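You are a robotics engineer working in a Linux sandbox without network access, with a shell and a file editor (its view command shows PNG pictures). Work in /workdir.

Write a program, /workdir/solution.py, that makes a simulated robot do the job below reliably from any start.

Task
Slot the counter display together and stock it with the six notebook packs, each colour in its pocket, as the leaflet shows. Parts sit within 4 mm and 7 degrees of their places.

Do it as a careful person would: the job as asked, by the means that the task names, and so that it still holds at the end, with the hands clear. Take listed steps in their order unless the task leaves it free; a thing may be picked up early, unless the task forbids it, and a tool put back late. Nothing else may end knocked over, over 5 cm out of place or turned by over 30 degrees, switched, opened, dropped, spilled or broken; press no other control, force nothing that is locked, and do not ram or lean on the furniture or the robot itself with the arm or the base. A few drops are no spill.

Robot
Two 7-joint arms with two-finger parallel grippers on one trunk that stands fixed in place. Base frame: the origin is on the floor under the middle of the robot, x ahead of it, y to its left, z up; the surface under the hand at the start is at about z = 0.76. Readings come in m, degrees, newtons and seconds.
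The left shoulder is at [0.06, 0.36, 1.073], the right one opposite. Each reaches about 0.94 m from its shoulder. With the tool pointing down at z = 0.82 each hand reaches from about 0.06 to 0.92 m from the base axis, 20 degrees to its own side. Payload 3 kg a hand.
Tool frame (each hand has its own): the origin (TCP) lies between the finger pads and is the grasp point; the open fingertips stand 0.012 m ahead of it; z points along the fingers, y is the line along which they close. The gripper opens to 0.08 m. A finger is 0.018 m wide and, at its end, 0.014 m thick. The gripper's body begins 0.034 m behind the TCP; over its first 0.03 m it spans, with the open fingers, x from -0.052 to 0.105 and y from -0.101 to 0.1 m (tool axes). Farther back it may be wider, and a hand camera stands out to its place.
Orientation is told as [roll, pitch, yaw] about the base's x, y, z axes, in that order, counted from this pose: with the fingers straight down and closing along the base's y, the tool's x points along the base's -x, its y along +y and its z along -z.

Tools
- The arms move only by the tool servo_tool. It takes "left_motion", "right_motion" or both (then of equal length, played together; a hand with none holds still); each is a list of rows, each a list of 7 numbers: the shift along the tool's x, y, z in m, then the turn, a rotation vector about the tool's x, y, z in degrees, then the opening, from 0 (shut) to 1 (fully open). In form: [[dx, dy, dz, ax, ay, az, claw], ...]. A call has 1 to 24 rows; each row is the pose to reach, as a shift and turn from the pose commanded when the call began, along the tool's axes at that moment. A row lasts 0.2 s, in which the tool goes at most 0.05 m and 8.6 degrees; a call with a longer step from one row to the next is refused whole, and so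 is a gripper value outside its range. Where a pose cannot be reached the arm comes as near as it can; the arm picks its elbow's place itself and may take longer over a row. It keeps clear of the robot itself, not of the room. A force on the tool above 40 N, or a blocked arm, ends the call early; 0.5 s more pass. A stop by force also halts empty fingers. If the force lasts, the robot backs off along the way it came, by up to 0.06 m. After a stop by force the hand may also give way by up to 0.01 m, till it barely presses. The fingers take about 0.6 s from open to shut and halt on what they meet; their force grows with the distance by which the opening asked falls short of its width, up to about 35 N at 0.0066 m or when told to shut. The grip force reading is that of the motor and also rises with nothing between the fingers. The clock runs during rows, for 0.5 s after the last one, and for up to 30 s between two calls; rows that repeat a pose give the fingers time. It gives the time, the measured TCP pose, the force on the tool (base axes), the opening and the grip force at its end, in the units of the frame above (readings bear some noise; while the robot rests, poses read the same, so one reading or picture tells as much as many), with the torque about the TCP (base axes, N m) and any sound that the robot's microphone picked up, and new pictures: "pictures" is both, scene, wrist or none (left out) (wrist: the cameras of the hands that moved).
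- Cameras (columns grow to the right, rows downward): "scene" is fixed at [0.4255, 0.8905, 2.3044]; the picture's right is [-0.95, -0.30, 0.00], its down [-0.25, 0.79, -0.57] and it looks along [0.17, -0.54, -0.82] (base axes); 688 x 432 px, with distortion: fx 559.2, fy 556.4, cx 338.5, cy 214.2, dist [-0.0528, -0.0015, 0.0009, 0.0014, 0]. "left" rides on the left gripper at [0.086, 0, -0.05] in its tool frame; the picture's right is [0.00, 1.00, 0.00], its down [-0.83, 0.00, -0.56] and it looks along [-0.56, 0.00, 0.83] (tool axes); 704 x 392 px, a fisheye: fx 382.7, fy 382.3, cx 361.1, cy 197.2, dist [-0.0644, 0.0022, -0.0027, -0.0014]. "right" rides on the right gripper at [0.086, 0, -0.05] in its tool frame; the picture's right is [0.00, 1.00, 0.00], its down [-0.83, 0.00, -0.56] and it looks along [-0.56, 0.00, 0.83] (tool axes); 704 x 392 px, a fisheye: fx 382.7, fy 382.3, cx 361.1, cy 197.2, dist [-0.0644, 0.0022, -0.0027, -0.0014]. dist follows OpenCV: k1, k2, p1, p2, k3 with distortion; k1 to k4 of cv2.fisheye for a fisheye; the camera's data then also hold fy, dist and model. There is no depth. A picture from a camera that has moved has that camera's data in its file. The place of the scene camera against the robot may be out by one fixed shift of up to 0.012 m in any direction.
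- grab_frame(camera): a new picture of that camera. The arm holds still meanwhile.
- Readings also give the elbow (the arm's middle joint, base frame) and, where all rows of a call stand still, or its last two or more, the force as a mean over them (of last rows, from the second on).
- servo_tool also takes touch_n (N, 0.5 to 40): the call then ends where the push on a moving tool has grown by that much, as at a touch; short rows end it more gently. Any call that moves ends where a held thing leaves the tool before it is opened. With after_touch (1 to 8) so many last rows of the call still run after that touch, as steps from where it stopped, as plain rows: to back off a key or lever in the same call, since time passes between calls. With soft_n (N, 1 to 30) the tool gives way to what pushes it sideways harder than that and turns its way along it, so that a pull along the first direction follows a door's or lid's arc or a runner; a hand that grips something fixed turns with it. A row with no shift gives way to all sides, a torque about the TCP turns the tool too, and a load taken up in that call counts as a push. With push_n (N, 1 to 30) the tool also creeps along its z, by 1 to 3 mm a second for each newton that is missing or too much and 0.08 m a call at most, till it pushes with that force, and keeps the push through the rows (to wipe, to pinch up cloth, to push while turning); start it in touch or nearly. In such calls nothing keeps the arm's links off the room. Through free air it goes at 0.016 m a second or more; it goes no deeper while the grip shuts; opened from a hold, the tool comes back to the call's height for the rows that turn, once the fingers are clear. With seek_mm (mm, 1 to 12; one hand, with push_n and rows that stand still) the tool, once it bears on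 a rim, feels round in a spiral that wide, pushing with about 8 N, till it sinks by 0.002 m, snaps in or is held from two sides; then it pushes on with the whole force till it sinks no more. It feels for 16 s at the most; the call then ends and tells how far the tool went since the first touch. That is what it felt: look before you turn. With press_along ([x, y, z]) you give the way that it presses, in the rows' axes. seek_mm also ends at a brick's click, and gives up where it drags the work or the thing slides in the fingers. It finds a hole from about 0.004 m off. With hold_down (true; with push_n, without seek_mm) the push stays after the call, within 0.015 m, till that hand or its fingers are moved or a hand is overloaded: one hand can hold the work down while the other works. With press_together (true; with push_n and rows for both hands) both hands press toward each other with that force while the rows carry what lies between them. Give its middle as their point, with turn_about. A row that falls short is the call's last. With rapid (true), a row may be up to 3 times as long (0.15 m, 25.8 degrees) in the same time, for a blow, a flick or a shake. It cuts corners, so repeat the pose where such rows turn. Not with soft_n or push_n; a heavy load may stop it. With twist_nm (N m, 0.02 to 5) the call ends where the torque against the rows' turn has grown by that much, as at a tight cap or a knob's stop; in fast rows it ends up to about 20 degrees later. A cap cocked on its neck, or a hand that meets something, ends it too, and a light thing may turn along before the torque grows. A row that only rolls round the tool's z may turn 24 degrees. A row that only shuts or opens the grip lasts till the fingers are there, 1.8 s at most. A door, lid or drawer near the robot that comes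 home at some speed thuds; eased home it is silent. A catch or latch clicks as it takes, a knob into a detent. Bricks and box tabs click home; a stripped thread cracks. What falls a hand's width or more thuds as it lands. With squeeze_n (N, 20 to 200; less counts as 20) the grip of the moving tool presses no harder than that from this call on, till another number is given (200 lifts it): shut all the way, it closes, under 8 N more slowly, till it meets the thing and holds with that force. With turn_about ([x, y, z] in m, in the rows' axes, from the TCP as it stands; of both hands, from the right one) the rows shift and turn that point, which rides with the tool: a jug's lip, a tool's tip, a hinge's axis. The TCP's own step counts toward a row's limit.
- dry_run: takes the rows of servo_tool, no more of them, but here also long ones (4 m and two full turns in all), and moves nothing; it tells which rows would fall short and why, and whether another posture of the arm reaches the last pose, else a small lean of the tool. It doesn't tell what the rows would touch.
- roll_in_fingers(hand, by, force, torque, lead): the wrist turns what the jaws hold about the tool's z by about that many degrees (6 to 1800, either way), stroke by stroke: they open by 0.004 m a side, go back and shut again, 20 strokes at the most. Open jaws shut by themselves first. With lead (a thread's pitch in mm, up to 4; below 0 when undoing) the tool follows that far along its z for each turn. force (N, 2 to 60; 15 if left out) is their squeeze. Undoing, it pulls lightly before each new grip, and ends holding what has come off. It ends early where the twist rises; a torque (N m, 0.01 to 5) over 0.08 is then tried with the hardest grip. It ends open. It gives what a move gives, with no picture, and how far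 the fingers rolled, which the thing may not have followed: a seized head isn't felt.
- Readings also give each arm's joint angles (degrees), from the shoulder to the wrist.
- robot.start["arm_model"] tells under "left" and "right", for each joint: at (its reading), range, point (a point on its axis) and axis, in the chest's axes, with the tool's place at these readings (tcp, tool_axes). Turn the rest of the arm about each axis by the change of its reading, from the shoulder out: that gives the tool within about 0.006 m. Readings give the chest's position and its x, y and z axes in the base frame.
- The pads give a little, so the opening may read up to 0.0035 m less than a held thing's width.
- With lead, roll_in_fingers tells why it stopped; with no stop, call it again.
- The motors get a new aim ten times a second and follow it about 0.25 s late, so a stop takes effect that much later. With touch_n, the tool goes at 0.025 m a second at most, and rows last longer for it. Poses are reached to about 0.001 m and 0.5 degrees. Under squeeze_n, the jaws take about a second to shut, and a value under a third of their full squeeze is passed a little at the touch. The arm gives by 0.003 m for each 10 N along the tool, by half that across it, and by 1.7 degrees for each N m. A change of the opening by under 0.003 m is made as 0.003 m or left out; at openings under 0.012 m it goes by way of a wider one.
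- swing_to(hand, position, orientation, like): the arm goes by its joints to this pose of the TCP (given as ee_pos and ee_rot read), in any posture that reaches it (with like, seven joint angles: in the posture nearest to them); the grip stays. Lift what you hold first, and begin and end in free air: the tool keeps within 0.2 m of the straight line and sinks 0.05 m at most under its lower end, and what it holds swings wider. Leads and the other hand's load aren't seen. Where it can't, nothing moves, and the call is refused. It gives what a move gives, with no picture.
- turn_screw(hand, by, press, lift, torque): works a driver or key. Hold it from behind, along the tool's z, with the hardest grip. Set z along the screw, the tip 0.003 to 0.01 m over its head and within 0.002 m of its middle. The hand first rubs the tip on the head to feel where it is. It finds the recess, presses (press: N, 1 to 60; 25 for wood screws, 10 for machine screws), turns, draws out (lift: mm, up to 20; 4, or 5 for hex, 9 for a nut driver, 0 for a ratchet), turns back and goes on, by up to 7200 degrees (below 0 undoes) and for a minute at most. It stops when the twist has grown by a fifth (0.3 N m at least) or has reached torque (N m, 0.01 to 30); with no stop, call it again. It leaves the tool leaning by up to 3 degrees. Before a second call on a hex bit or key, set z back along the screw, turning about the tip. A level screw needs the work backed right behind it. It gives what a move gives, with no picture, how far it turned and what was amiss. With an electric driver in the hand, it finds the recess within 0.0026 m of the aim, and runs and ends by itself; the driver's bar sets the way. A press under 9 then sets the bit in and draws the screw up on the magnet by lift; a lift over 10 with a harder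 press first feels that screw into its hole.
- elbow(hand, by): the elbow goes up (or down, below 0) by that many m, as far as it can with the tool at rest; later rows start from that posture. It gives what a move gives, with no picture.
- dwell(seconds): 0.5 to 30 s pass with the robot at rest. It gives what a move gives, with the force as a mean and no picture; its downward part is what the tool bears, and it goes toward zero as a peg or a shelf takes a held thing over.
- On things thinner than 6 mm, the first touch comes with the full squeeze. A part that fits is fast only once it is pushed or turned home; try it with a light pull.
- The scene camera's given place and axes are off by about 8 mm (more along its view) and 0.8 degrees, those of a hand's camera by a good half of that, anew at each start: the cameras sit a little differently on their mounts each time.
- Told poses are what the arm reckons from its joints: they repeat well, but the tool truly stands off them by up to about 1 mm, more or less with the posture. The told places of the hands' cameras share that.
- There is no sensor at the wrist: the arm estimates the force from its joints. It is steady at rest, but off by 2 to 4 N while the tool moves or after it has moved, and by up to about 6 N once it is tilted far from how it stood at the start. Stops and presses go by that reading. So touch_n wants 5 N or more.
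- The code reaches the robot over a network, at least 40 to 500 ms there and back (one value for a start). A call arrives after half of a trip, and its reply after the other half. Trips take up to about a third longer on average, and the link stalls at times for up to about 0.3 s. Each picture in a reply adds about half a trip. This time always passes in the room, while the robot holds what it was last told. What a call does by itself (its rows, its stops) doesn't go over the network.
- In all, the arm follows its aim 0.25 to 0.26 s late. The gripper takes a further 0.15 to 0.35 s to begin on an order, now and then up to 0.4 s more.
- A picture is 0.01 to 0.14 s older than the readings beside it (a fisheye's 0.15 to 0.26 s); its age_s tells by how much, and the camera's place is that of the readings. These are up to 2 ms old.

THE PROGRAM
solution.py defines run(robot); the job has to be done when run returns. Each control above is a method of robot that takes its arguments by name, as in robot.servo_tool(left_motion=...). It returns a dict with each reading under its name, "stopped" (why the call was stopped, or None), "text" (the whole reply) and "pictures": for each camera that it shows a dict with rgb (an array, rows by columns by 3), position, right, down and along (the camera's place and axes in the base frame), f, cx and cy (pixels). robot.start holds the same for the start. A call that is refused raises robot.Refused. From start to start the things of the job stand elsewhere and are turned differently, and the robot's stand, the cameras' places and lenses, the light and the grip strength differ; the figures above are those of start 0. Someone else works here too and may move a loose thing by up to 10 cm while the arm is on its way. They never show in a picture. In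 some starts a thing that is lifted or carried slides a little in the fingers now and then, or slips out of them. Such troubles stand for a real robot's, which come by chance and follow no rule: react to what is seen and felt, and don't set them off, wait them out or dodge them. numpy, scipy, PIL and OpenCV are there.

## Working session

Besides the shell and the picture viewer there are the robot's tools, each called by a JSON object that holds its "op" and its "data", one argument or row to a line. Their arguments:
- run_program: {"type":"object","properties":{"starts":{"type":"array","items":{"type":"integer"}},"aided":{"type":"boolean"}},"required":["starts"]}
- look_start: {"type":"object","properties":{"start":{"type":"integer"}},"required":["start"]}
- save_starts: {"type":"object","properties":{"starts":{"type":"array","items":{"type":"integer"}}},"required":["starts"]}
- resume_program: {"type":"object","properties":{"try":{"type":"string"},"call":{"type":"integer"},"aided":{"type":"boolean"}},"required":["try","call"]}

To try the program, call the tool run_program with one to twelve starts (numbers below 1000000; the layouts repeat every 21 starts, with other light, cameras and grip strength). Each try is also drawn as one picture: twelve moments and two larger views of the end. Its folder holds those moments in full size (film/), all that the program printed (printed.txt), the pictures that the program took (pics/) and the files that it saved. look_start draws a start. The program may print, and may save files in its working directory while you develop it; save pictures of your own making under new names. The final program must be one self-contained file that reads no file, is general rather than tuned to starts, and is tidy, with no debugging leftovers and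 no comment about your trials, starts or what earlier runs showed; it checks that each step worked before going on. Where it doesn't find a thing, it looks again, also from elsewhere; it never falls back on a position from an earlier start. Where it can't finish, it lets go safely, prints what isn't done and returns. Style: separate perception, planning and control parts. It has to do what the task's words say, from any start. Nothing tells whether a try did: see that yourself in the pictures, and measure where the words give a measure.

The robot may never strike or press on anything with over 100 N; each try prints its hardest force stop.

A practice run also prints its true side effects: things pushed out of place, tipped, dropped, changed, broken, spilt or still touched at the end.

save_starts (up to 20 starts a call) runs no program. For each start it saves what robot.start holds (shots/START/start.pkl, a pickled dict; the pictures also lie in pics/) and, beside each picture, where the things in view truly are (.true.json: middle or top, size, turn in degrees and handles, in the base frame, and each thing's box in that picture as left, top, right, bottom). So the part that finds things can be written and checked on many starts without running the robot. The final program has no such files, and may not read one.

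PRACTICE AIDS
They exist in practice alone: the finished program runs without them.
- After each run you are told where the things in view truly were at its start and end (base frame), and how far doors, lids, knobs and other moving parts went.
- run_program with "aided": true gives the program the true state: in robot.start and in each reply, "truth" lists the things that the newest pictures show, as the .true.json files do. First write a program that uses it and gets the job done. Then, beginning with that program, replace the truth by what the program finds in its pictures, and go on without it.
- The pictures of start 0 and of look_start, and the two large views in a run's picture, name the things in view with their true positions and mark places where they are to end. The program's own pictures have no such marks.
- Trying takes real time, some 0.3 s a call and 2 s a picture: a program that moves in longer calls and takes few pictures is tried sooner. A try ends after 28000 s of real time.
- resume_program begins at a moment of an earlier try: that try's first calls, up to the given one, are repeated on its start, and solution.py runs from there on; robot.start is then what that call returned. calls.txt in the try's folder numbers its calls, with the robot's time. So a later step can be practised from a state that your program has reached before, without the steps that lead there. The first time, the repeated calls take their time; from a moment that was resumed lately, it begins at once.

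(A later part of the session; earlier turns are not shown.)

```bash
mkdir -p /workdir/dev; cd /workdir; cat > dev/base.py <<'EOF'
import numpy as np, cv2, pickle
from scipy.spatial.transform import Rotation as Rot
R0=np.diag([-1.,1,-1])
def rpy2R(rpy): return Rot.from_euler('xyz',rpy,degrees=True).as_matrix()@R0
def R2rpy(R): return Rot.from_matrix(R@R0.T).as_euler('xyz',degrees=True)
class Cam:
    def __init__(s,p):
        s.p=p; s.rgb=p.get('rgb'); s.pos=np.array(p['position'],float)
        R=np.array([p['right'],p['down'],p['along']],float)
        u,_,v=np.linalg.svd(R); s.R=u@v
        s.fx=p['f']; s.fy=p.get('fy',p['f']); s.cx=p['cx']; s.cy=p['cy']; s.d=np.array(p.get('dist',[0]*5),float); s.fish=p.get('model')=='fisheye'
        s.K=np.array([[s.fx,0,s.cx],[0,s.fy,s.cy],[0,0,1.]])
    def proj(s,P):
        P=np.asarray(P,float); sh=P.shape[:-1]
        q=(P.reshape(-1,3)-s.pos)@s.R.T
        if s.fish:
            r=np.hypot(q[:,0],q[:,1])+1e-12; th=np.arctan2(r,q[:,2]); t2=th*th
            td=th*(1+t2*(s.d[0]+t2*(s.d[1]+t2*(s.d[2]+t2*s.d[3]))))
            x=q[:,0]/r*td; y=q[:,1]/r*td
        else:
            a=q[:,0]/q[:,2]; b=q[:,1]/q[:,2]; r2=a*a+b*b; k=1+r2*(s.d[0]+r2*(s.d[1]+r2*s.d[4]))
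            x=a*k+2*s.d[2]*a*b+s.d[3]*(r2+2*a*a); y=b*k+s.d[2]*(r2+2*b*b)+2*s.d[3]*a*b
        return np.stack([s.fx*x+s.cx,s.fy*y+s.cy],-1).reshape(sh+(2,))
    def ray(s,uv):
        uv=np.asarray(uv,float).reshape(-1,1,2)
        n=(cv2.fisheye.undistortPoints(uv,s.K,s.d[:4]) if s.fish else cv2.undistortPoints(uv,s.K,s.d)).reshape(-1,2)
        d=np.c_[n,np.ones(len(n))]@s.R
        return d/np.linalg.norm(d,axis=1,keepdims=True)
    def onz(s,uv,z):
        d=s.ray(uv); return s.pos+d*((z-s.pos[2])/d[:,2])[:,None]
EOF
python3 -c "
import sys; sys.path.insert(0,'dev')
from base import *
d=pickle.load(open('shots/0/start.pkl','rb'))
c=Cam(d['pictures']['scene'])
print(c.onz([[227,241],[298,156]],0.76))
for z in (0.95,1.0,1.05): print(c.onz([[172,174],[255,87]],z))
print('posts',c.onz([[305,160],[321,163],[329,127]],0.76))
for z in (0.95,1.0,1.05): print(c.onz([[313,103],[320,86]],z))
"

```

```text
[[ 1.06011114  0.09391658  0.76      ]
 [ 0.96427811 -0.31666761  0.76      ]]
[[ 1.24712333  0.01896268  0.95      ]
 [ 1.15117083 -0.42127177  0.95      ]]
[[ 1.2167917   0.05113697  1.        ]
 [ 1.12438144 -0.37284547  1.        ]]
[[ 1.18646006  0.08331127  1.05      ]
 [ 1.09759206 -0.32441916  1.05      ]]
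posts [[ 0.93380496 -0.30653632  0.76      ]
 [ 0.87452522 -0.31066973  0.76      ]
 [ 0.90250033 -0.48660846  0.76      ]]
[[ 0.93106119 -0.40718298  0.95      ]
 [ 0.93555311 -0.49435986  0.95      ]]
[[ 0.91239753 -0.35927679  1.        ]
 [ 0.91672362 -0.44323538  1.        ]]
[[ 0.89373387 -0.31137059  1.05      ]
 [ 0.89789413 -0.3921109   1.05      ]]
```

```bash
cd /workdir; cat > dev/mini.py <<'EOF'
import numpy as np, cv2, pickle
from scipy.spatial.transform import Rotation as Rot
R0=np.diag([-1.,1,-1])
def rpy2R(rpy): return Rot.from_euler('xyz',rpy,degrees=True).as_matrix()@R0
class Bot:
    def __init__(s,robot):
        s.r=robot; s.last=robot.start; s.shots={}
        s.open={h:s.last[h+'_gripper_width']/0.08 for h in ('left','right')}
    def pose(s,h): return np.array(s.last[h+'_ee_pos']),rpy2R(s.last[h+'_ee_rot'])
    def move(s,h,p=None,R=None,op=None,step=0.045,astep=8,**kw):
        p0,Rr=s.pose(h)
        p=p0 if p is None else np.array(p,float); R=Rr if R is None else R
        if op is not None: s.open[h]=op
        for _ in range(4):
            p0,Rr=s.pose(h)
            d=Rr.T@(p-p0); rv=Rot.from_matrix(Rr.T@R).as_rotvec(degrees=True)
            n=max(1,int(np.ceil(max(np.linalg.norm(d)/step,np.linalg.norm(rv)/astep))))
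            rows=[[*(d*(i+1)/n),*(rv*(i+1)/n),min(1,s.open[h])] for i in range(min(n,24))]
            s.last=s.r.servo_tool(**{h+'_motion':[[float(x) for x in r] for r in rows]},**kw)
            if s.last['stopped']: print('STOP',s.last['stopped']); break
            if n<=24: break
        p0,Rr=s.pose(h)
        print(h,'at',p0,s.last[h+'_ee_rot'],'err',np.round(p-p0,4),round(np.linalg.norm(Rot.from_matrix(Rr.T@R).as_rotvec(degrees=True)),2),s.last[h+'_joint angles'],'t',s.last['time_s'])
        return s.last
    def shot(s,h,name):
        r=s.r.grab_frame(camera=h); s.shots[name]=r['pictures'][h]
        return r['pictures'][h]
    def save(s,fn='shots.pkl'): pickle.dump(s.shots,open(fn,'wb'))
EOF
cp dev/mini.py solution.py; cat >> solution.py <<'EOF'
def run(robot):
    b=Bot(robot)
    b.move('left',[0.55,0.45,1.12])
    b.move('right',[0.75,-0.1,1.12])
    print(b.last['text'])
    b.move('right',[0.86,-0.08,1.0],rpy2R([0,-26,-13])); b.shot('right','leaf_c')
    print(robot.grab_frame(camera='right')['text'])
    b.move('right',[0.97,-0.0,1.03],rpy2R([0,-20,-13])); b.shot('right','leaf_tl')
    b.move('right',[0.95,-0.11,1.03],rpy2R([0,-20,-13])); b.shot('right','leaf_tm')
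    b.move('right',[0.93,-0.22,1.03],rpy2R([0,-20,-13])); b.shot('right','leaf_tr')
    b.move('right',[0.92,-0.19,0.93],rpy2R([0,-20,-13])); b.shot('right','leaf_br')
    b.move('right',[0.94,-0.11,0.92],rpy2R([0,-20,-13])); b.shot('right','leaf_bm')
    b.move('right',[0.96,-0.0,0.92],rpy2R([0,-20,-13])); b.shot('right','leaf_bl')
    b.move('right',[0.85,-0.05,1.05],rpy2R([0,0,0]))
    b.move('right',[0.75,-0.06,0.95],rpy2R([0,25,0])); b.shot('right','plinth')
    b.move('right',[0.75,-0.06,1.1],rpy2R([0,0,0]))
    b.move('right',[0.8,-0.38,1.1],rpy2R([0,0,0])); b.shot('right','posts')
    b.move('right',[0.6,-0.38,1.1],rpy2R([0,0,0])); b.shot('right','packs')
    b.move('left',[0.50,0.27,0.95],rpy2R([0,0,0])); b.shot('left','rack0')
    b.move('left',[0.62,0.27,1.0],rpy2R([0,0,0])); b.shot('left','rack1')
    b.move('left',[0.74,0.27,0.98],rpy2R([0,0,0])); b.shot('left','rack2')
    b.move('left',[0.80,0.27,1.0],rpy2R([0,0,0])); b.shot('left','rack3')
    b.move('left',[0.76,0.4,1.0],rpy2R([0,0,-90])); b.shot('left','rack4')
    b.save()
EOF
```

```text
(no output)
```

{"op": "run_program", "data": {
  "starts": [0],
  "aided": true
}}

```text
start 0: the program ran to its end; ended at 40 s after 35 calls; force stops 0; side effects: none; picture: runs/002_start0/film.png
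truly, at the start (base frame, m): display plinth middle [0.747, -0.062, 0.773], turned 136.0 degrees; stepped side panel middle [0.78, 0.274, 0.842], turned -90.0 degrees; stepped side panel middle [0.82, 0.274, 0.842], turned -90.0 degrees; stepped side panel middle [0.86, 0.274, 0.842], turned -90.0 degrees; price board middle [0.62, 0.265, 0.788], turned -90.0 degrees; low cross board middle [0.7, 0.265, 0.803], turned -90.0 degrees; high cross board middle [0.74, 0.265, 0.818], turned -90.0 degrees; tall cross board middle [0.9, 0.265, 0.833], turned -90.0 degrees; low riser middle [0.542, 0.264, 0.775], turned 112.0 degrees; low riser middle [0.481, 0.075, 0.775], turned 63.0 degrees; tall riser middle [0.506, -0.312, 0.79], turned -153.0 degrees; tall riser middle [0.435, -0.107, 0.79], turned -162.0 degrees; blue notebook pack middle [0.756, -0.438, 0.839], turned -85.0 degrees; orange notebook pack middle [0.804, -0.303, 0.839], turned -85.0 degrees; red notebook pack middle [0.684, -0.314, 0.839], turned -85.0 degrees; green notebook pack middle [0.816, -0.432, 0.839], turned -85.0 degrees
truly, at the end (base frame, m): display plinth middle [0.747, -0.062, 0.773], turned 136.0 degrees; stepped side panel middle [0.78, 0.274, 0.842], turned -90.0 degrees; stepped side panel middle [0.82, 0.274, 0.842], turned -90.0 degrees; stepped side panel middle [0.86, 0.274, 0.842], turned -90.0 degrees; price board middle [0.62, 0.265, 0.788], turned -90.0 degrees; low cross board middle [0.7, 0.265, 0.803], turned -90.0 degrees; high cross board middle [0.74, 0.265, 0.818], turned -90.0 degrees; tall cross board middle [0.9, 0.265, 0.833], turned -90.0 degrees; low riser middle [0.542, 0.264, 0.775], turned 112.0 degrees; low riser middle [0.481, 0.075, 0.775], turned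 63.0 degrees; tall riser middle [0.506, -0.312, 0.79], turned -153.0 degrees; tall riser middle [0.435, -0.107, 0.79], turned -162.0 degrees; blue notebook pack middle [0.756, -0.438, 0.839], turned -85.0 degrees; orange notebook pack middle [0.804, -0.303, 0.839], turned -85.0 degrees; red notebook pack middle [0.684, -0.314, 0.839], turned -85.0 degrees; green notebook pack middle [0.816, -0.432, 0.839], turned -85.0 degrees
ow a turn about the tool's z of: [100.0, -240.0]
chest position: [-0.0006, -0.0002, 1.073]
chest axes: [[1.0, 0.0001, 0.0004], [-0.0001, 1.0, 0.0002], [-0.0004, -0.0002, 1.0]]
right at [ 0.8605 -0.08    0.9996] [0.0, -25.9, -12.7] err [-0.0005  0.      0.0004] 0.32 [23.3, 52.4, -3.1, 56.2, -15.3, 50.8, 42.1] t 5.8
taken
right at [ 0.8773 -0.0667  1.0044] [0.1, -25.0, -13.0] err [0.0927 0.0667 0.0256] 5.0 [23.2, 66.7, -2.7, 29.4, -13.1, 63.8, 39.3] t 8.7
right at [ 0.8777 -0.0679  1.0054] [0.1, -25.0, -13.0] err [ 0.0723 -0.0421  0.0246] 5.0 [23.1, 66.6, -2.6, 29.5, -13.1, 63.8, 39.2] t 10.0
right at [ 0.8893 -0.1072  1.0108] [0.4, -23.9, -13.1] err [ 0.0407 -0.1128  0.0192] 3.92 [23.4, 65.0, -12.5, 32.3, -1.3, 62.7, 33.4] t 11.6
right at [ 0.902  -0.1485  0.9694] [0.2, -21.9, -13.0] err [ 0.018  -0.0415 -0.0394] 1.91 [19.0, 72.0, -11.7, 24.7, 0.5, 64.4, 30.0] t 13.6
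right at [ 0.9021 -0.1484  0.9692] [0.2, -22.0, -13.0] err [ 0.0379  0.0384 -0.0492] 2.01 [19.0, 72.1, -11.7, 24.5, 0.5, 64.4, 30.0] t 15.2
right at [ 0.9021 -0.1474  0.9688] [0.2, -21.9, -13.0] err [ 0.0579  0.1474 -0.0488] 1.91 [19.3, 71.1, -11.8, 26.5, 0.6, 63.5, 30.1] t 16.5
right at [ 0.8998 -0.1463  0.9697] [0.0, -21.5, -12.9] err [-0.0498  0.0963  0.0803] 25.03 [19.0, 72.8, -11.7, 22.9, 0.5, 65.8, 30.1] t 17.9
right at [ 0.8766 -0.1337  0.9671] [-0.7, -14.9, -10.8] err [-0.1266  0.0737 -0.0171] 41.27 [19.9, 69.2, -9.9, 27.6, 1.7, 70.6, 27.9] t 19.0
right at [ 0.7501 -0.0606  1.1003] [0.1, 0.1, 0.3] err [-0.0001  0.0006 -0.0003] 0.33 [24.5, 43.1, -2.2, 50.2, 1.6, 86.7, 22.6] t 21.6
right at [ 0.7984 -0.3794  1.0999] [0.4, 0.2, 0.0] err [ 0.0016 -0.0006  0.0001] 0.45 [2.2, 38.3, -6.4, 58.6, 4.4, 83.5, -3.3] t 24.0
right at [ 0.6    -0.3798  1.0979] [-0.2, -0.5, -0.2] err [ 0.     -0.0002  0.0021] 0.57 [5.1, -2.7, -7.0, 117.8, -0.6, 64.4, -1.5] t 26.1
left at [0.4999 0.2698 0.9501] [0.0, 0.0, 0.0] err [ 0.0001  0.0002 -0.0001] 0.0 [6.7, -6.0, 5.0, 145.5, 0.7, 40.5, 11.0] t 28.6
left at [0.6194 0.2692 1.0017] [0.0, 0.0, 0.0] err [ 0.0006  0.0008 -0.0017] 0.0 [5.5, 7.5, 3.8, 119.7, -0.6, 52.7, 9.6] t 31.1
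left at [0.74   0.2707 0.9785] [0.0, 0.1, -0.1] err [ 0.     -0.0007  0.0015] 0.14 [5.0, 29.0, 2.9, 91.5, -1.7, 59.6, 8.4] t 33.1
left at [0.8002 0.2699 1.0022] [0.0, 0.1, 0.0] err [-0.0002  0.0001 -0.0022] 0.1 [5.2, 40.7, 2.6, 68.7, -1.8, 70.7, 7.8] t 34.8
left at [0.7602 0.4005 0.9987] [0.3, 0.2, -90.0] err [-0.0002 -0.0005  0.0013] 0.36 [-15.2, 31.5, 15.1, 85.7, -8.9, 63.6, -88.3] t 39.3
```

```bash
cd /workdir; ls -R runs/002_start0 | head -80; head -c 2500 runs/002_start0/printed.txt; head -20 runs/002_start0/calls.txt | cut -c1-300
```

```text
runs/002_start0:
calls.txt
film
film.png
pics
printed.txt
shots.pkl
solution.py

runs/002_start0/film:
00_0s.png
01_6s.png
02_6s.png
03_12s.png
04_17s.png
05_17s.png
06_24s.png
07_24s.png
08_31s.png
09_39s.png
10_39s.png
11_40s.png

runs/002_start0/pics:
000_left.json
000_left.png
000_right.json
000_right.png
000_scene.json
000_scene.png
005_right.json
005_right.png
006_right.json
006_right.png
008_right.json
008_right.png
010_right.json
010_right.png
013_right.json
013_right.png
015_right.json
015_right.png
017_right.json
017_right.png
019_right.json
019_right.png
023_right.json
023_right.png
027_right.json
027_right.png
029_right.json
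029_right.png
031_left.json
031_left.png
034_left.json
034_left.png
036_left.json
036_left.png
038_left.json
038_left.png
041_left.json
041_left.png
left at [0.5501 0.4506 1.1199] [-0.1, 0.0, -0.1] err [-0.0001 -0.0006  0.0001] 0.14 [-2.4, -10.5, -7.6, 123.1, -1.4, 67.3, -9.5] t 1.7
right at [ 0.7499 -0.1002  1.1205] [-0.1, 0.0, -0.1] err [ 0.0001  0.0002 -0.0005] 0.14 [17.0, 38.7, 6.4, 54.9, -4.1, 86.6, 22.3] t 3.5
time_s: 3.5
left_ee_pos: [0.5493, 0.4499, 1.1204]
left_ee_rot: [0.0, -0.1, 0.0]
left_contact_force: [-0.8, -0.6, 0.1]
left_wrist_torque: [0.29, 0.0, -0.07]
left_gripper_width: 0.0799
left_gripper_force: 0.0
left_joint angles: [-2.4, -10.6, -7.6, 123.1, -1.5, 67.3, -9.3]
left_elbow: [0.0822, 0.372, 1.3991]
right_ee_pos: [0.7499, -0.1002, 1.1205]
right_ee_rot: [-0.1, 0.0, -0.1]
right_contact_force: [0.9, -0.4, -0.1]
right_wrist_torque: [0.3, 0.07, -0.03]
right_gripper_width: 0.0799
right_gripper_force: 0.0
right_joint angles: [17.0, 38.7, 6.4, 54.9, -4.1, 86.6, 22.3]
right_elbow: [0.3082, -0.275, 1.268]
right joints allow a turn about the tool's z of: [100.0, -240.0]
chest position: [-0.0006, -0.0002, 1.073]
chest axes: [[1.0, 0.0001, 0.0004], [-0.0001, 1.0, 0.0002], [-0.0004, -0.0002, 1.0]]
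right at [ 0.8605 -0.08    0.9996] [0.0, -25.9, -12.7] err [-0.0005  0.      0.0004] 0.32 [23.3, 52.4, -3.1, 56.2, -15.3, 50.8, 42.1] t 5.8
taken
right at [ 0.8773 -0.0667  1.0044] [0.1, -25.0, -13.0] err [0.0927 0.0667 0.0256] 5.0 [23.2, 66.7, -2.7, 29.4, -13.1, 63.8, 39.3] t 8.7
right at [ 0.8777 -0.0679  1.0054] [0.1, -25.0, -13.0] err [ 0.0723 -0.0421  0.0246] 5.0 [23.1, 66.6, -2.6, 29.5, -13.1, 63.8, 39.2] t 10.0
right at [ 0.8893 -0.1072  1.0108] [0.4, -23.9, -13.1] err [ 0.0407 -0.1128  0.0192] 3.92 [23.4, 65.0, -12.5, 32.3, -1.3, 62.7, 33.4] t 11.6
right at [ 0.902  -0.1485  0.9694] [0.2, -21.9, -13.0] err [ 0.018  -0.0415 -0.0394] 1.91 [19.0, 72.0, -11.7, 24.7, 0.5, 64.4, 30.0] t 13.6
right at [ 0.9021 -0.1484  0.9692] [0.2, -22.0, -13.0] err [ 0.0379  0.0384 -0.0492] 2.01 [19.0, 72.1, -11.7, 24.5, 0.5, 64.4, 30.0] t 15.2
right at [ 0.9021 -0.1474  0.9688] [0.2, -21.9, -13.0] err [ 0.0579  0.1474 -0.0488] 1.91 [19.3, 71.1, -11.8, 26.5, 0.6, 63.5, 30.1] t 16.5
right at [ 0.8998 -0.1463  0.9697] [0.0, -21.5, -12.9] err [-0.0498  0.0963  0.0803] 25.03 [19.0, 72.8, -11.7, 22.9, 0.5, 65.8, 30.1] t 17.9
right at [ 0.8766 -0.1337  0.9671] [-0.7, -14.9, -10.8] err [-0.1266  0.0737 -0.0171] 41.27 [19.9, 69.2, -9.9, 27.6, 1.7, 70.6, 27.9] t 19.0
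right at [ 0.7501 -0.0606  1.1003] [0.1, 0.1, 0.3] err [-0.0001  0.0006 -0.0003] 0.33 [24.5, 43.1, -2.2, 50.2, 1.6, 86.7, 22.6] t 21.6
right at [ 0.7984 -0.3794  11 1.7 s servo_tool
2 3.5 s servo_tool
3 5.8 s servo_tool
4 6.1 s grab_frame
5 6.5 s grab_frame
6 8.7 s servo_tool
7 8.9 s grab_frame
8 10.0 s servo_tool
9 10.3 s grab_frame
10 11.6 s servo_tool
11 11.9 s grab_frame
12 13.6 s servo_tool
13 13.9 s grab_frame
14 15.2 s servo_tool
15 15.4 s grab_frame
16 16.5 s servo_tool
17 16.8 s grab_frame
18 17.9 s servo_tool
19 19.0 s servo_tool
20 19.3 s grab_frame
```

```bash
cd /workdir; cat > dev/show.py <<'EOF'
import sys,pickle,cv2,numpy as np
d=pickle.load(open(sys.argv[1],'rb')); out=sys.argv[2]; sc=float(sys.argv[3]); nc=int(sys.argv[4])
ims=[]
for n in sys.argv[5:]:
    im=np.ascontiguousarray(d[n]['rgb'][::-1,::-1,::-1]) if d[n].get('model')=='fisheye' else d[n]['rgb'][:,:,::-1]
    im=cv2.resize(im,None,fx=sc,fy=sc,interpolation=cv2.INTER_CUBIC); cv2.putText(im,n,(5,20),0,0.6,(0,255,255),2); ims.append(im)
while len(ims)%nc: ims.append(ims[0]*0)
cv2.imwrite(out,np.vstack([np.hstack(ims[i:i+nc]) for i in range(0,len(ims),nc)]))
EOF
python3 dev/show.py runs/002_start0/shots.pkl v/a.png 2.2 1 leaf_tm leaf_br
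```

```text
(no output)
```

View /workdir/v/a.png

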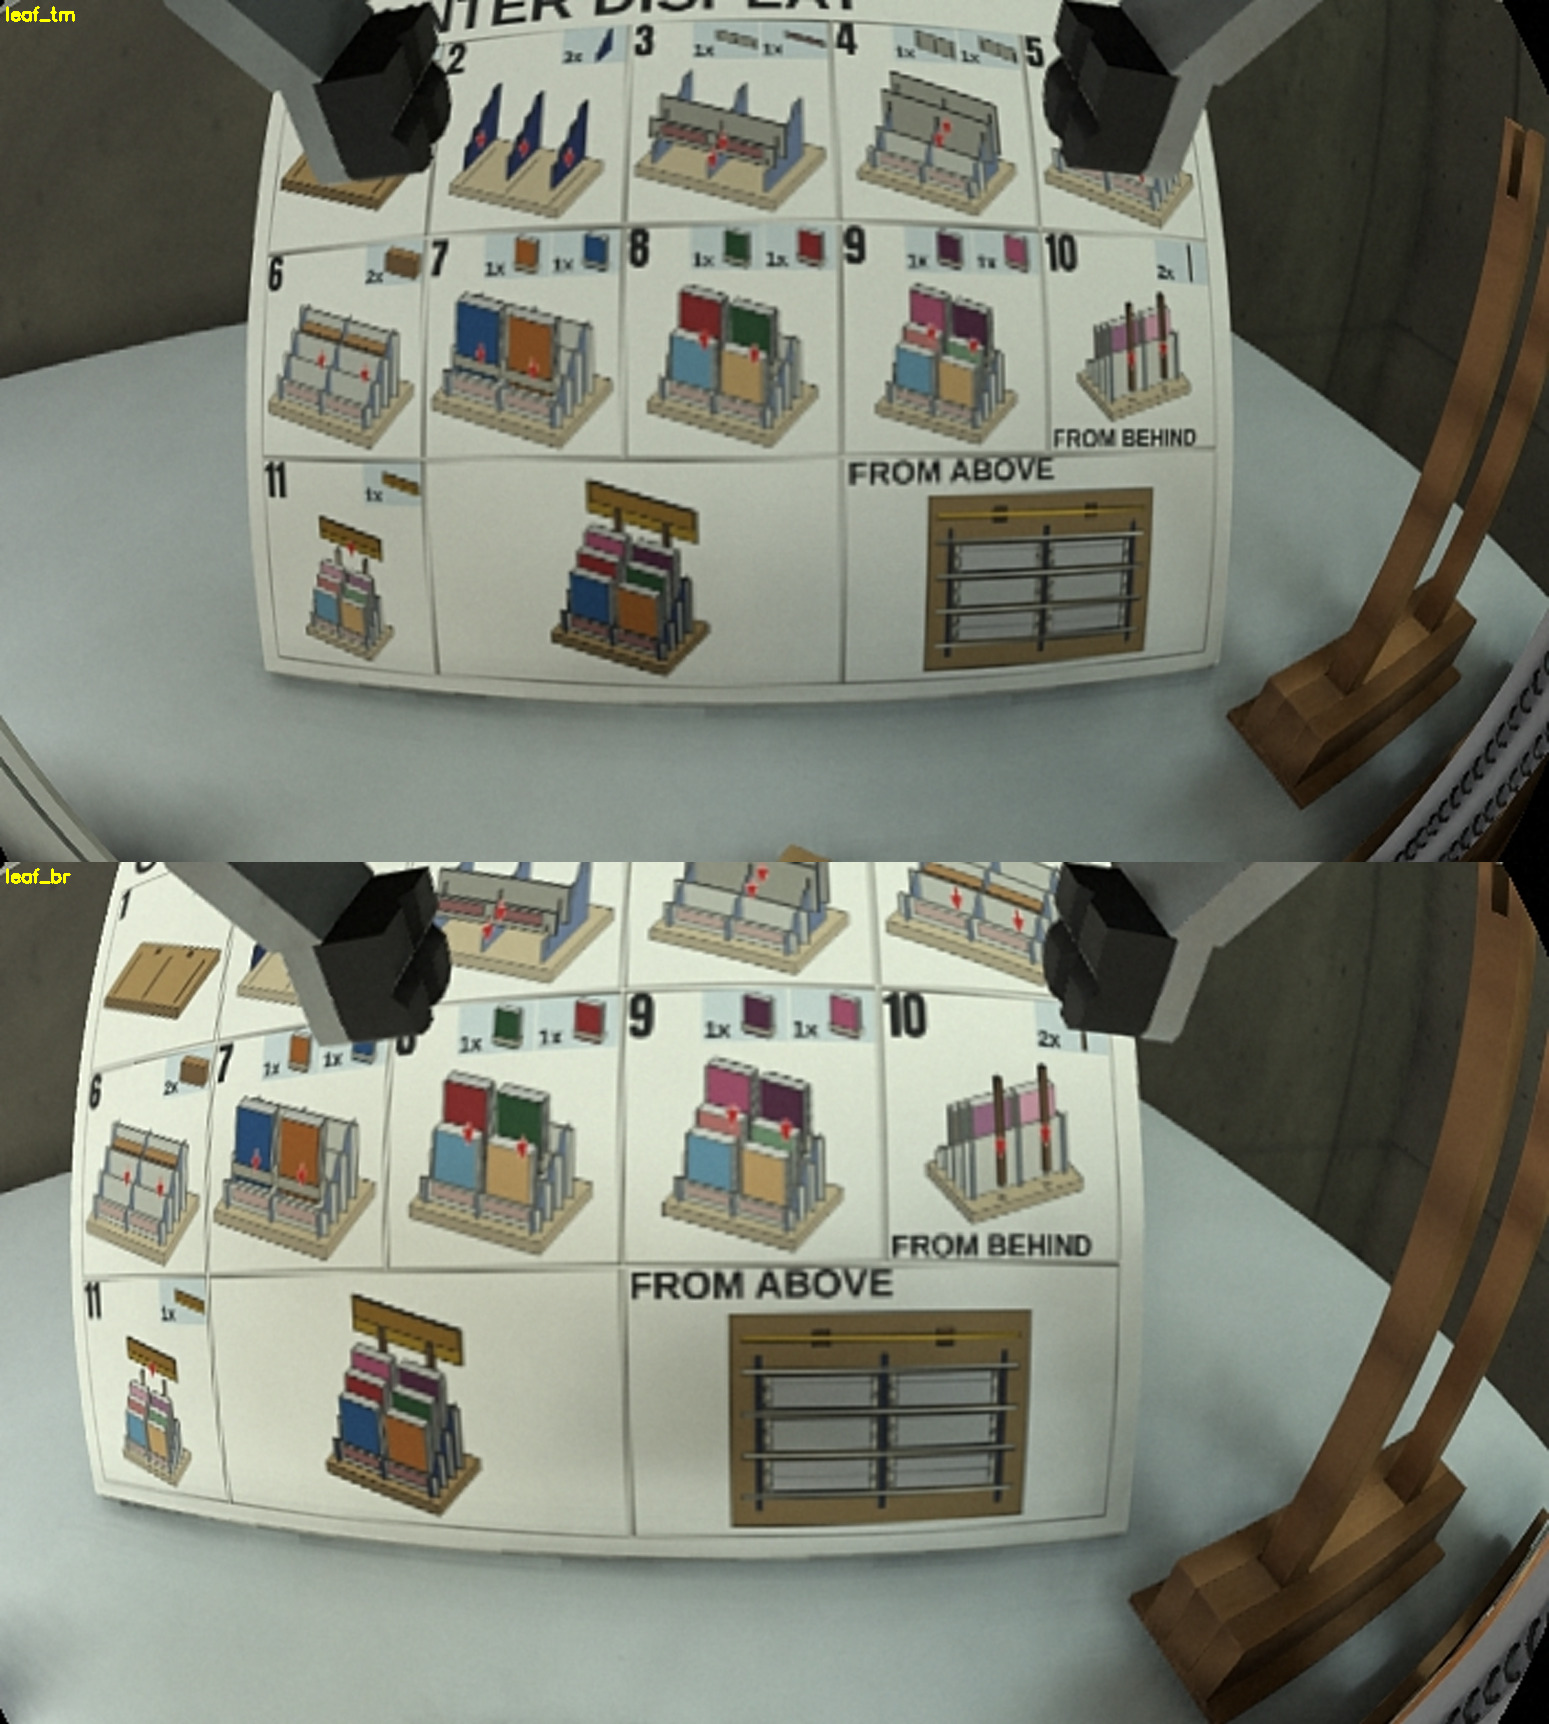

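```bash
cd /workdir; python3 dev/show.py runs/002_start0/shots.pkl v/a.png 1.4 2 rack0 rack1 rack2 rack4 posts packs
```

```text
(no output)
```

View /workdir/v/a.png

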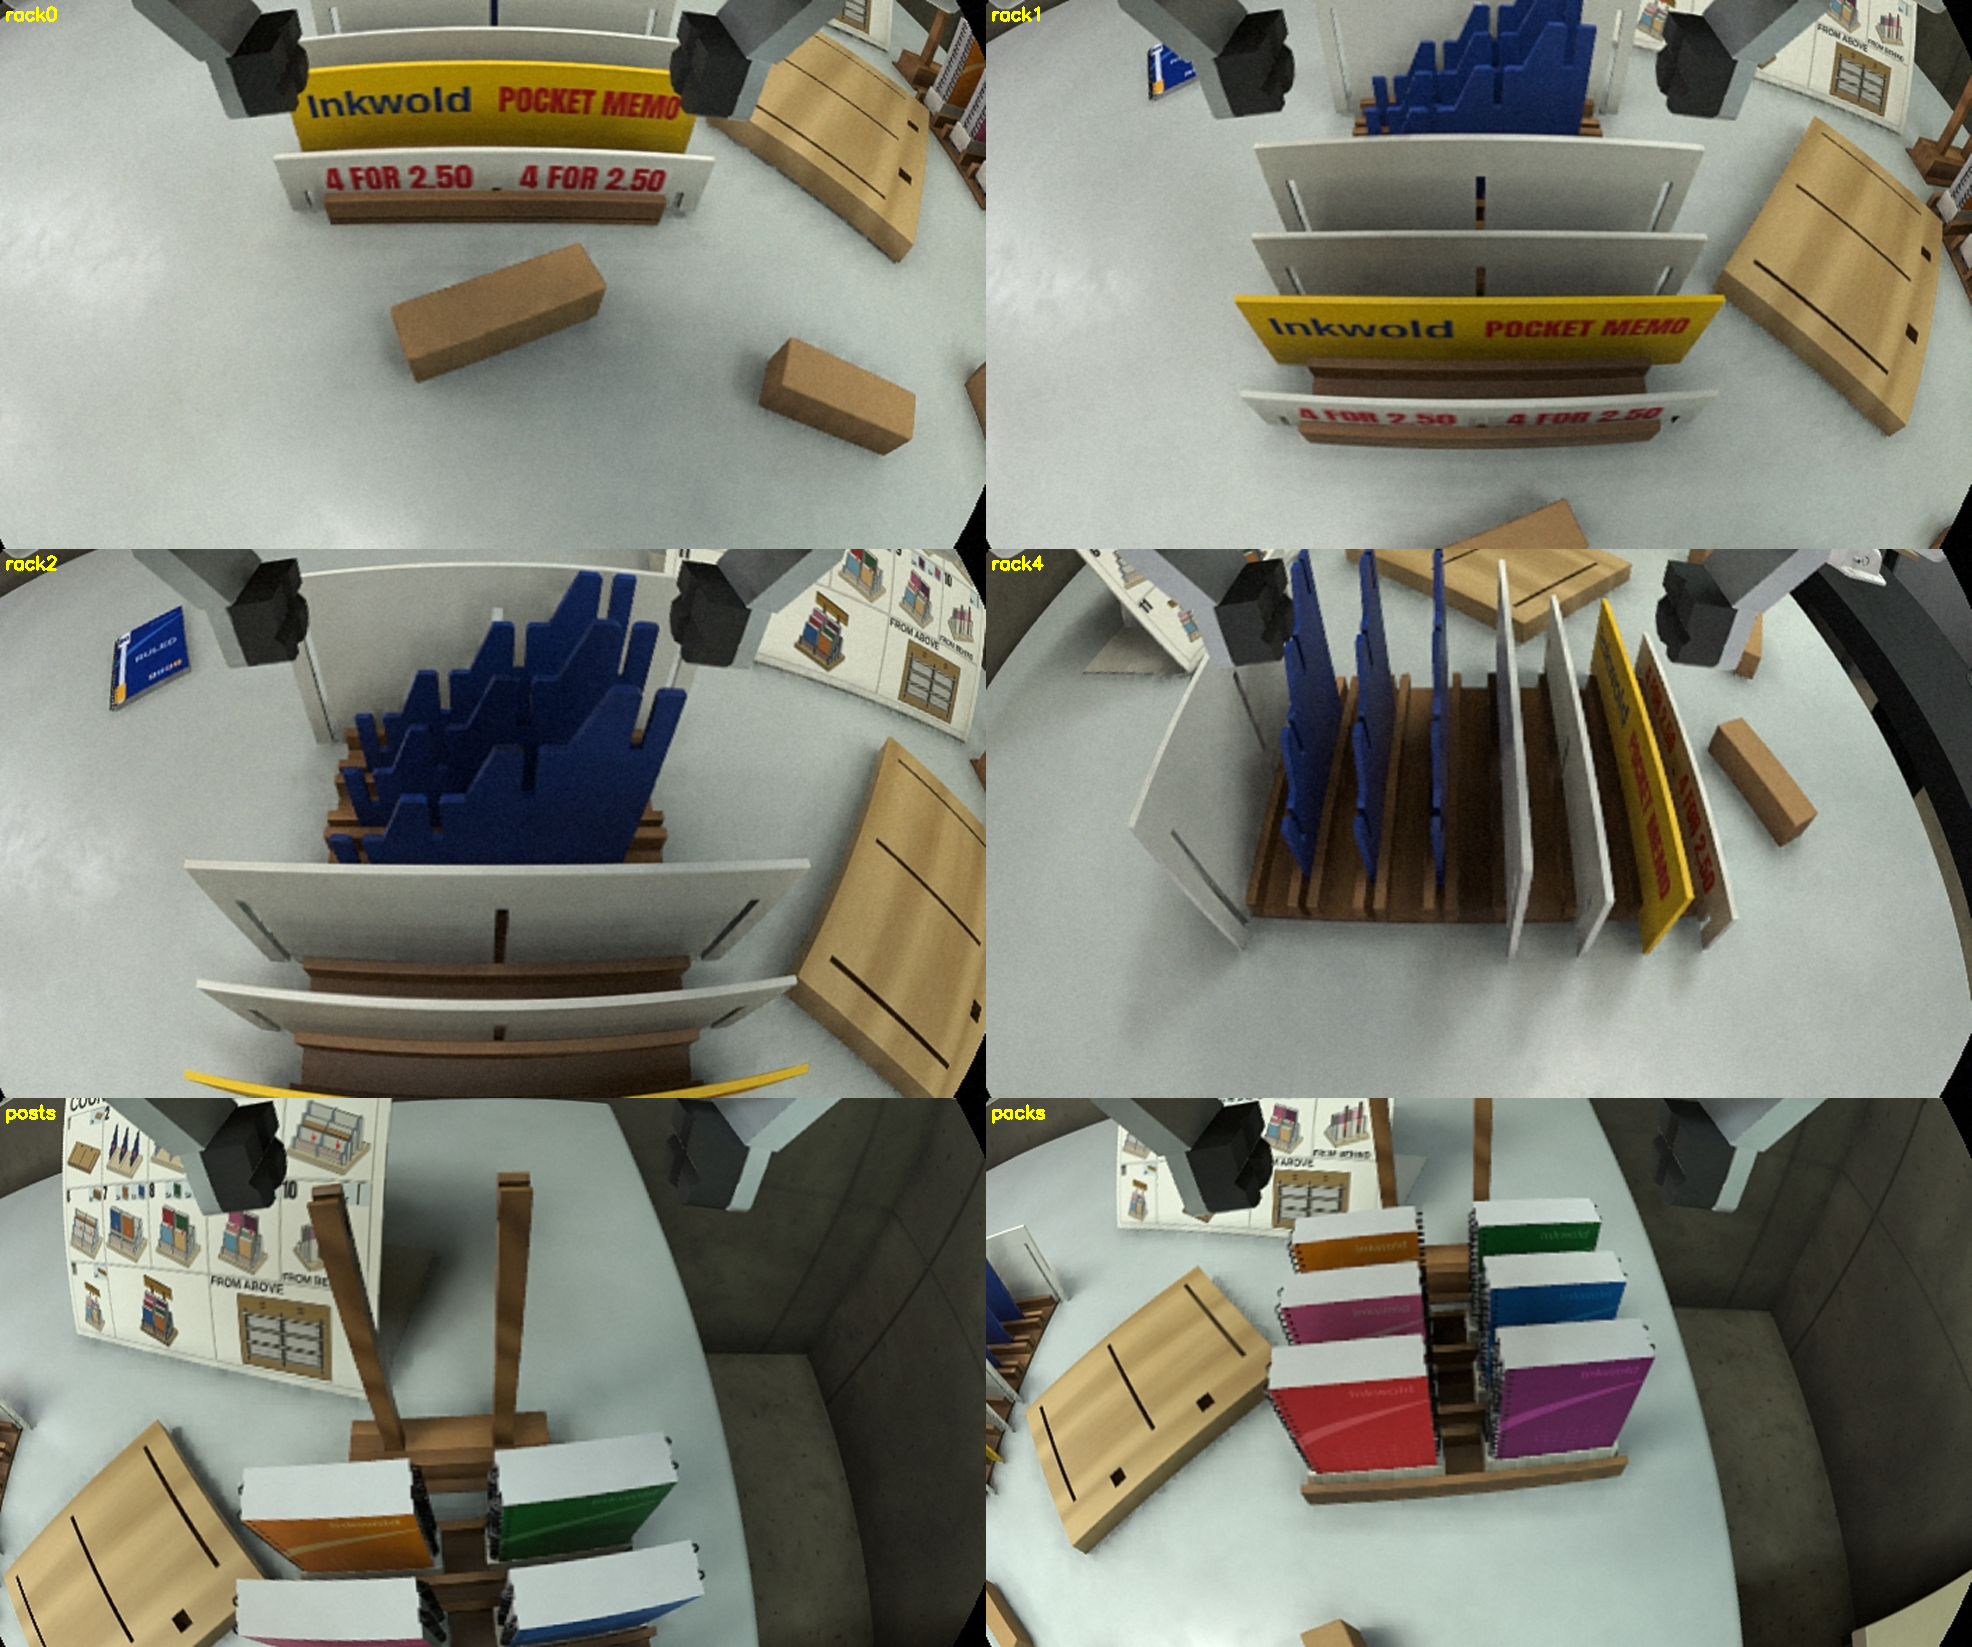

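```bash
cd /workdir; cat > dev/mini.py <<'EOF'
import numpy as np, cv2, pickle
from scipy.spatial.transform import Rotation as Rot
np.set_printoptions(precision=4,suppress=True,linewidth=200)
R0=np.diag([-1.,1,-1])
def rpy2R(rpy): return Rot.from_euler('xyz',rpy,degrees=True).as_matrix()@R0
class Bot:
    def __init__(s,robot):
        s.r=robot; s.last=robot.start; s.shots={}
        s.open={h:s.last[h+'_gripper_width']/0.08 for h in ('left','right')}
        s.cmd={h:s.pose(h) for h in ('left','right')}
    def pose(s,h): return np.array(s.last[h+'_ee_pos']),rpy2R(s.last[h+'_ee_rot'])
    def move(s,h,p=None,R=None,op=None,step=0.045,astep=8,hold=0,quiet=False,**kw):
        p0,Rr=s.cmd[h]
        p=p0 if p is None else np.array(p,float); R=Rr if R is None else R
        if op is not None: s.open[h]=op
        for _ in range(4):
            p0,Rr=s.cmd[h]
            d=Rr.T@(p-p0); rv=Rot.from_matrix(Rr.T@R).as_rotvec(degrees=True)
            n=max(1,int(np.ceil(max(np.linalg.norm(d)/step,np.linalg.norm(rv)/astep))))
            fr=[min(1,(i+1)/n) for i in range(min(n+hold,24))]
            rows=[[*(d*f),*(rv*f),min(1,s.open[h])] for f in fr]
            s.last=s.r.servo_tool(**{h+'_motion':[[float(x) for x in r] for r in rows]},**kw)
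            s.cmd[h]=(p0+Rr@d*fr[-1],Rr@Rot.from_rotvec(rv*fr[-1],degrees=True).as_matrix())
            if s.last['stopped']: print('STOP',s.last['stopped']); s.cmd[h]=s.pose(h); break
            if n<=24: break
        p0,Rr=s.pose(h)
        if np.linalg.norm(p0-s.cmd[h][0])>0.005 or 'push_n' in kw: s.cmd[h]=s.pose(h)
        if not quiet: print(h,'at',p0,s.last[h+'_ee_rot'],'err',np.round((p-p0)*1000,1),np.round(Rot.from_matrix(R@Rr.T).as_rotvec(degrees=True),1),'F',s.last[h+'_contact_force'],'w',s.last[h+'_gripper_width'],s.last[h+'_gripper_force'],'t',s.last['time_s'])
        return s.last
    def shot(s,h,name):
        r=s.r.grab_frame(camera=h); p=dict(r['pictures'][h]); s.shots[name]=p
        if h!='scene': p.update(hand=h,ee=s.pose(h),width=s.last[h+'_gripper_width'],q=s.last[h+'_joint angles'])
        return p
    def save(s,fn='shots.pkl'): pickle.dump(s.shots,open(fn,'wb'))
EOF
cp dev/mini.py solution.py; cat >> solution.py <<'EOF'
def run(robot):
    b=Bot(robot)
    b.move('left',[0.5,0.5,1.12])
    def look(h,name,p,rpy):
        b.move(h,p,rpy2R(rpy),hold=1); b.shot(h,name)
    look('right','p0',[0.66,-0.06,1.0],[0,0,0])
    look('right','p1',[0.69,-0.12,0.97],[0,0,46])
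    look('right','p2',[0.74,-0.16,0.99],[0,0,90])
    look('right','p3',[0.78,-0.13,1.0],[0,0,136])
    look('right','p4',[0.74,-0.05,0.97],[0,0,46])
    look('right','p5',[0.72,-0.06,0.95],[0,10,0])
    look('right','p6',[0.69,-0.0,0.97],[0,0,-44])
    look('right','p7',[0.72,-0.07,0.87],[0,0,-44])
    look('right','p8',[0.69,-0.10,0.86],[0,0,-44])
    p,R=b.cmd['right']
    for d in (0.0003,0.0006,0.0009,0.0006,0.0003,0):
        b.move('right',p+[d,d,0],Rot.from_euler('z',d*500,degrees=True).as_matrix()@R)
    b.move('right',p,R,op=0.375,hold=4); b.shot('right','f30')
    b.move('right',p,R,op=0.0,hold=4); b.shot('right','f0')
    b.move('right',[0.73,-0.06,0.81],R)
    b.move('right',[0.73,-0.06,0.79],R,touch_n=6,step=0.002)
    print(b.last['text'])
    p,R=b.cmd['right']
    b.move('right',p,R,hold=4,push_n=15)
    p,R=b.cmd['right']
    b.move('right',p+[-0.1,0,0],R,step=0.01,push_n=15)
    print(b.last['text'])
    p,R=b.cmd['right']
    b.move('right',p+[0,0,0.2],R)
    b.shot('right','after')
    print(b.last.keys())
    b.save()
EOF
```

```text
(no output)
```

{"op": "run_program", "data": {
  "starts": [0],
  "aided": true
}}

```text
start 0: the program ran to its end; ended at 46 s after 35 calls; force stops 0; side effects: none; picture: runs/003_start0/film.png
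truly, at the start (base frame, m): display plinth middle [0.747, -0.062, 0.773], turned 136.0 degrees; stepped side panel middle [0.78, 0.274, 0.842], turned -90.0 degrees; stepped side panel middle [0.82, 0.274, 0.842], turned -90.0 degrees; stepped side panel middle [0.86, 0.274, 0.842], turned -90.0 degrees; price board middle [0.62, 0.265, 0.788], turned -90.0 degrees; low cross board middle [0.7, 0.265, 0.803], turned -90.0 degrees; high cross board middle [0.74, 0.265, 0.818], turned -90.0 degrees; tall cross board middle [0.9, 0.265, 0.833], turned -90.0 degrees; low riser middle [0.542, 0.264, 0.775], turned 112.0 degrees; low riser middle [0.481, 0.075, 0.775], turned 63.0 degrees; tall riser middle [0.506, -0.312, 0.79], turned -153.0 degrees; tall riser middle [0.435, -0.107, 0.79], turned -162.0 degrees; blue notebook pack middle [0.756, -0.438, 0.839], turned -85.0 degrees; orange notebook pack middle [0.804, -0.303, 0.839], turned -85.0 degrees; red notebook pack middle [0.684, -0.314, 0.839], turned -85.0 degrees; green notebook pack middle [0.816, -0.432, 0.839], turned -85.0 degrees
truly, at the end (base frame, m): display plinth middle [0.658, -0.062, 0.773], turned 136.0 degrees; stepped side panel middle [0.78, 0.274, 0.842], turned -90.0 degrees; stepped side panel middle [0.82, 0.274, 0.842], turned -90.0 degrees; stepped side panel middle [0.86, 0.274, 0.842], turned -90.0 degrees; price board middle [0.62, 0.265, 0.788], turned -90.0 degrees; low cross board middle [0.7, 0.265, 0.803], turned -90.0 degrees; high cross board middle [0.74, 0.265, 0.818], turned -90.0 degrees; tall cross board middle [0.9, 0.265, 0.833], turned -90.0 degrees; low riser middle [0.542, 0.264, 0.775], turned 112.0 degrees; low riser middle [0.481, 0.075, 0.775], turned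 63.0 degrees; tall riser middle [0.506, -0.312, 0.79], turned -153.0 degrees; tall riser middle [0.435, -0.107, 0.79], turned -162.0 degrees; blue notebook pack middle [0.756, -0.438, 0.839], turned -85.0 degrees; orange notebook pack middle [0.804, -0.303, 0.839], turned -85.0 degrees; red notebook pack middle [0.684, -0.314, 0.839], turned -85.0 degrees; green notebook pack middle [0.816, -0.432, 0.839], turned -85.0 degrees
: [0.0, 0.0, 0.0]
left_contact_force: [-0.8, -1.0, -0.1]
left_wrist_torque: [0.15, -0.07, -0.09]
left_gripper_width: 0.0799
left_gripper_force: 0.1
left_joint angles: [-5.0, -17.2, -11.5, 129.6, -3.7, 67.3, -14.7]
left_elbow: [0.0419, 0.375, 1.399]
right_ee_pos: [0.7304, -0.0599, 0.7982]
right_ee_rot: [0.0, 0.0, -44.0]
right_contact_force: [2.2, 1.2, 0.4]
right_wrist_torque: [-0.01, 0.08, 0.02]
right_gripper_width: 0.0
right_gripper_force: 24.8
right_joint angles: [26.0, 53.4, -2.5, 77.7, 2.6, 48.9, 66.8]
right_elbow: [0.3341, -0.2299, 1.195]
right joints allow a turn about the tool's z of: [70.0, -300.0]
chest position: [-0.0002, -0.0, 1.073]
chest axes: [[1.0, 0.0, 0.0], [0.0, 1.0, 0.0], [0.0, 0.0, 1.0]]
stopped in row 9 (right hand): the force on the tool changed by as much as was asked; the commanded pose now lies on the row's line, as far along as the tool got
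right at [ 0.7305 -0.0598  0.7982] [0.0, 0.0, -44.0] err [-0.1 -0.1  0. ] [0. 0. 0.] F [-5.7, -2.5, 16.7] w 0.0 25.2 t 41.3
right at [ 0.6368 -0.0601  0.798 ] [0.8, -0.4, -44.1] err [-6.3  0.3  0.2] [-0.3  0.8  0.1] F [13.1, -0.3, 14.4] w 0.0 24.6 t 44.1
time_s: 44.1
left_ee_pos: [0.4999, 0.5001, 1.1199]
left_ee_rot: [0.0, 0.0, 0.0]
left_contact_force: [-0.6, -0.4, -0.2]
left_wrist_torque: [0.04, -0.05, -0.16]
left_gripper_width: 0.0799
left_gripper_force: 0.0
left_joint angles: [-5.0, -17.2, -11.5, 129.6, -3.7, 67.3, -14.7]
left_elbow: [0.0419, 0.375, 1.399]
right_ee_pos: [0.6368, -0.0601, 0.798]
right_ee_rot: [0.8, -0.4, -44.1]
right_contact_force: [13.1, -0.3, 14.4]
right_wrist_torque: [0.29, 0.0, -0.02]
right_gripper_width: 0.0
right_gripper_force: 24.6
right_joint angles: [30.0, 39.6, -2.6, 104.0, 2.6, 35.5, 70.0]
right_elbow: [0.291, -0.2309, 1.264]
right joints allow a turn about the tool's z of: [80.0, -310.0]
chest position: [0.0001, -0.0001, 1.073]
chest axes: [[1.0, 0.0, 0.0], [0.0, 1.0, 0.0], [0.0, 0.0, 1.0]]
right at [ 0.6329 -0.0588  0.988 ] [0.0, 0.0, -44.0] err [ 3.9 -1.3 10. ] [ 0.3 -0.8 -0.1] F [0.2, -0.8, 0.5] w 0.0 24.7 t 45.8
dict_keys(['stopped', 'text', 'time_s', 'left_ee_pos', 'left_ee_rot', 'left_contact_force', 'left_wrist_torque', 'left_gripper_width', 'left_gripper_force', 'left_joint angles', 'left_elbow', 'right_ee_pos', 'right_ee_rot', 'right_contact_force', 'right_wrist_torque', 'right_gripper_width', 'right_gripper_force', 'right_joint angles', 'right_elbow', "right joints allow a turn about the tool's z of", 'chest position', 'chest axes', 'truth', 'pictures'])
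```

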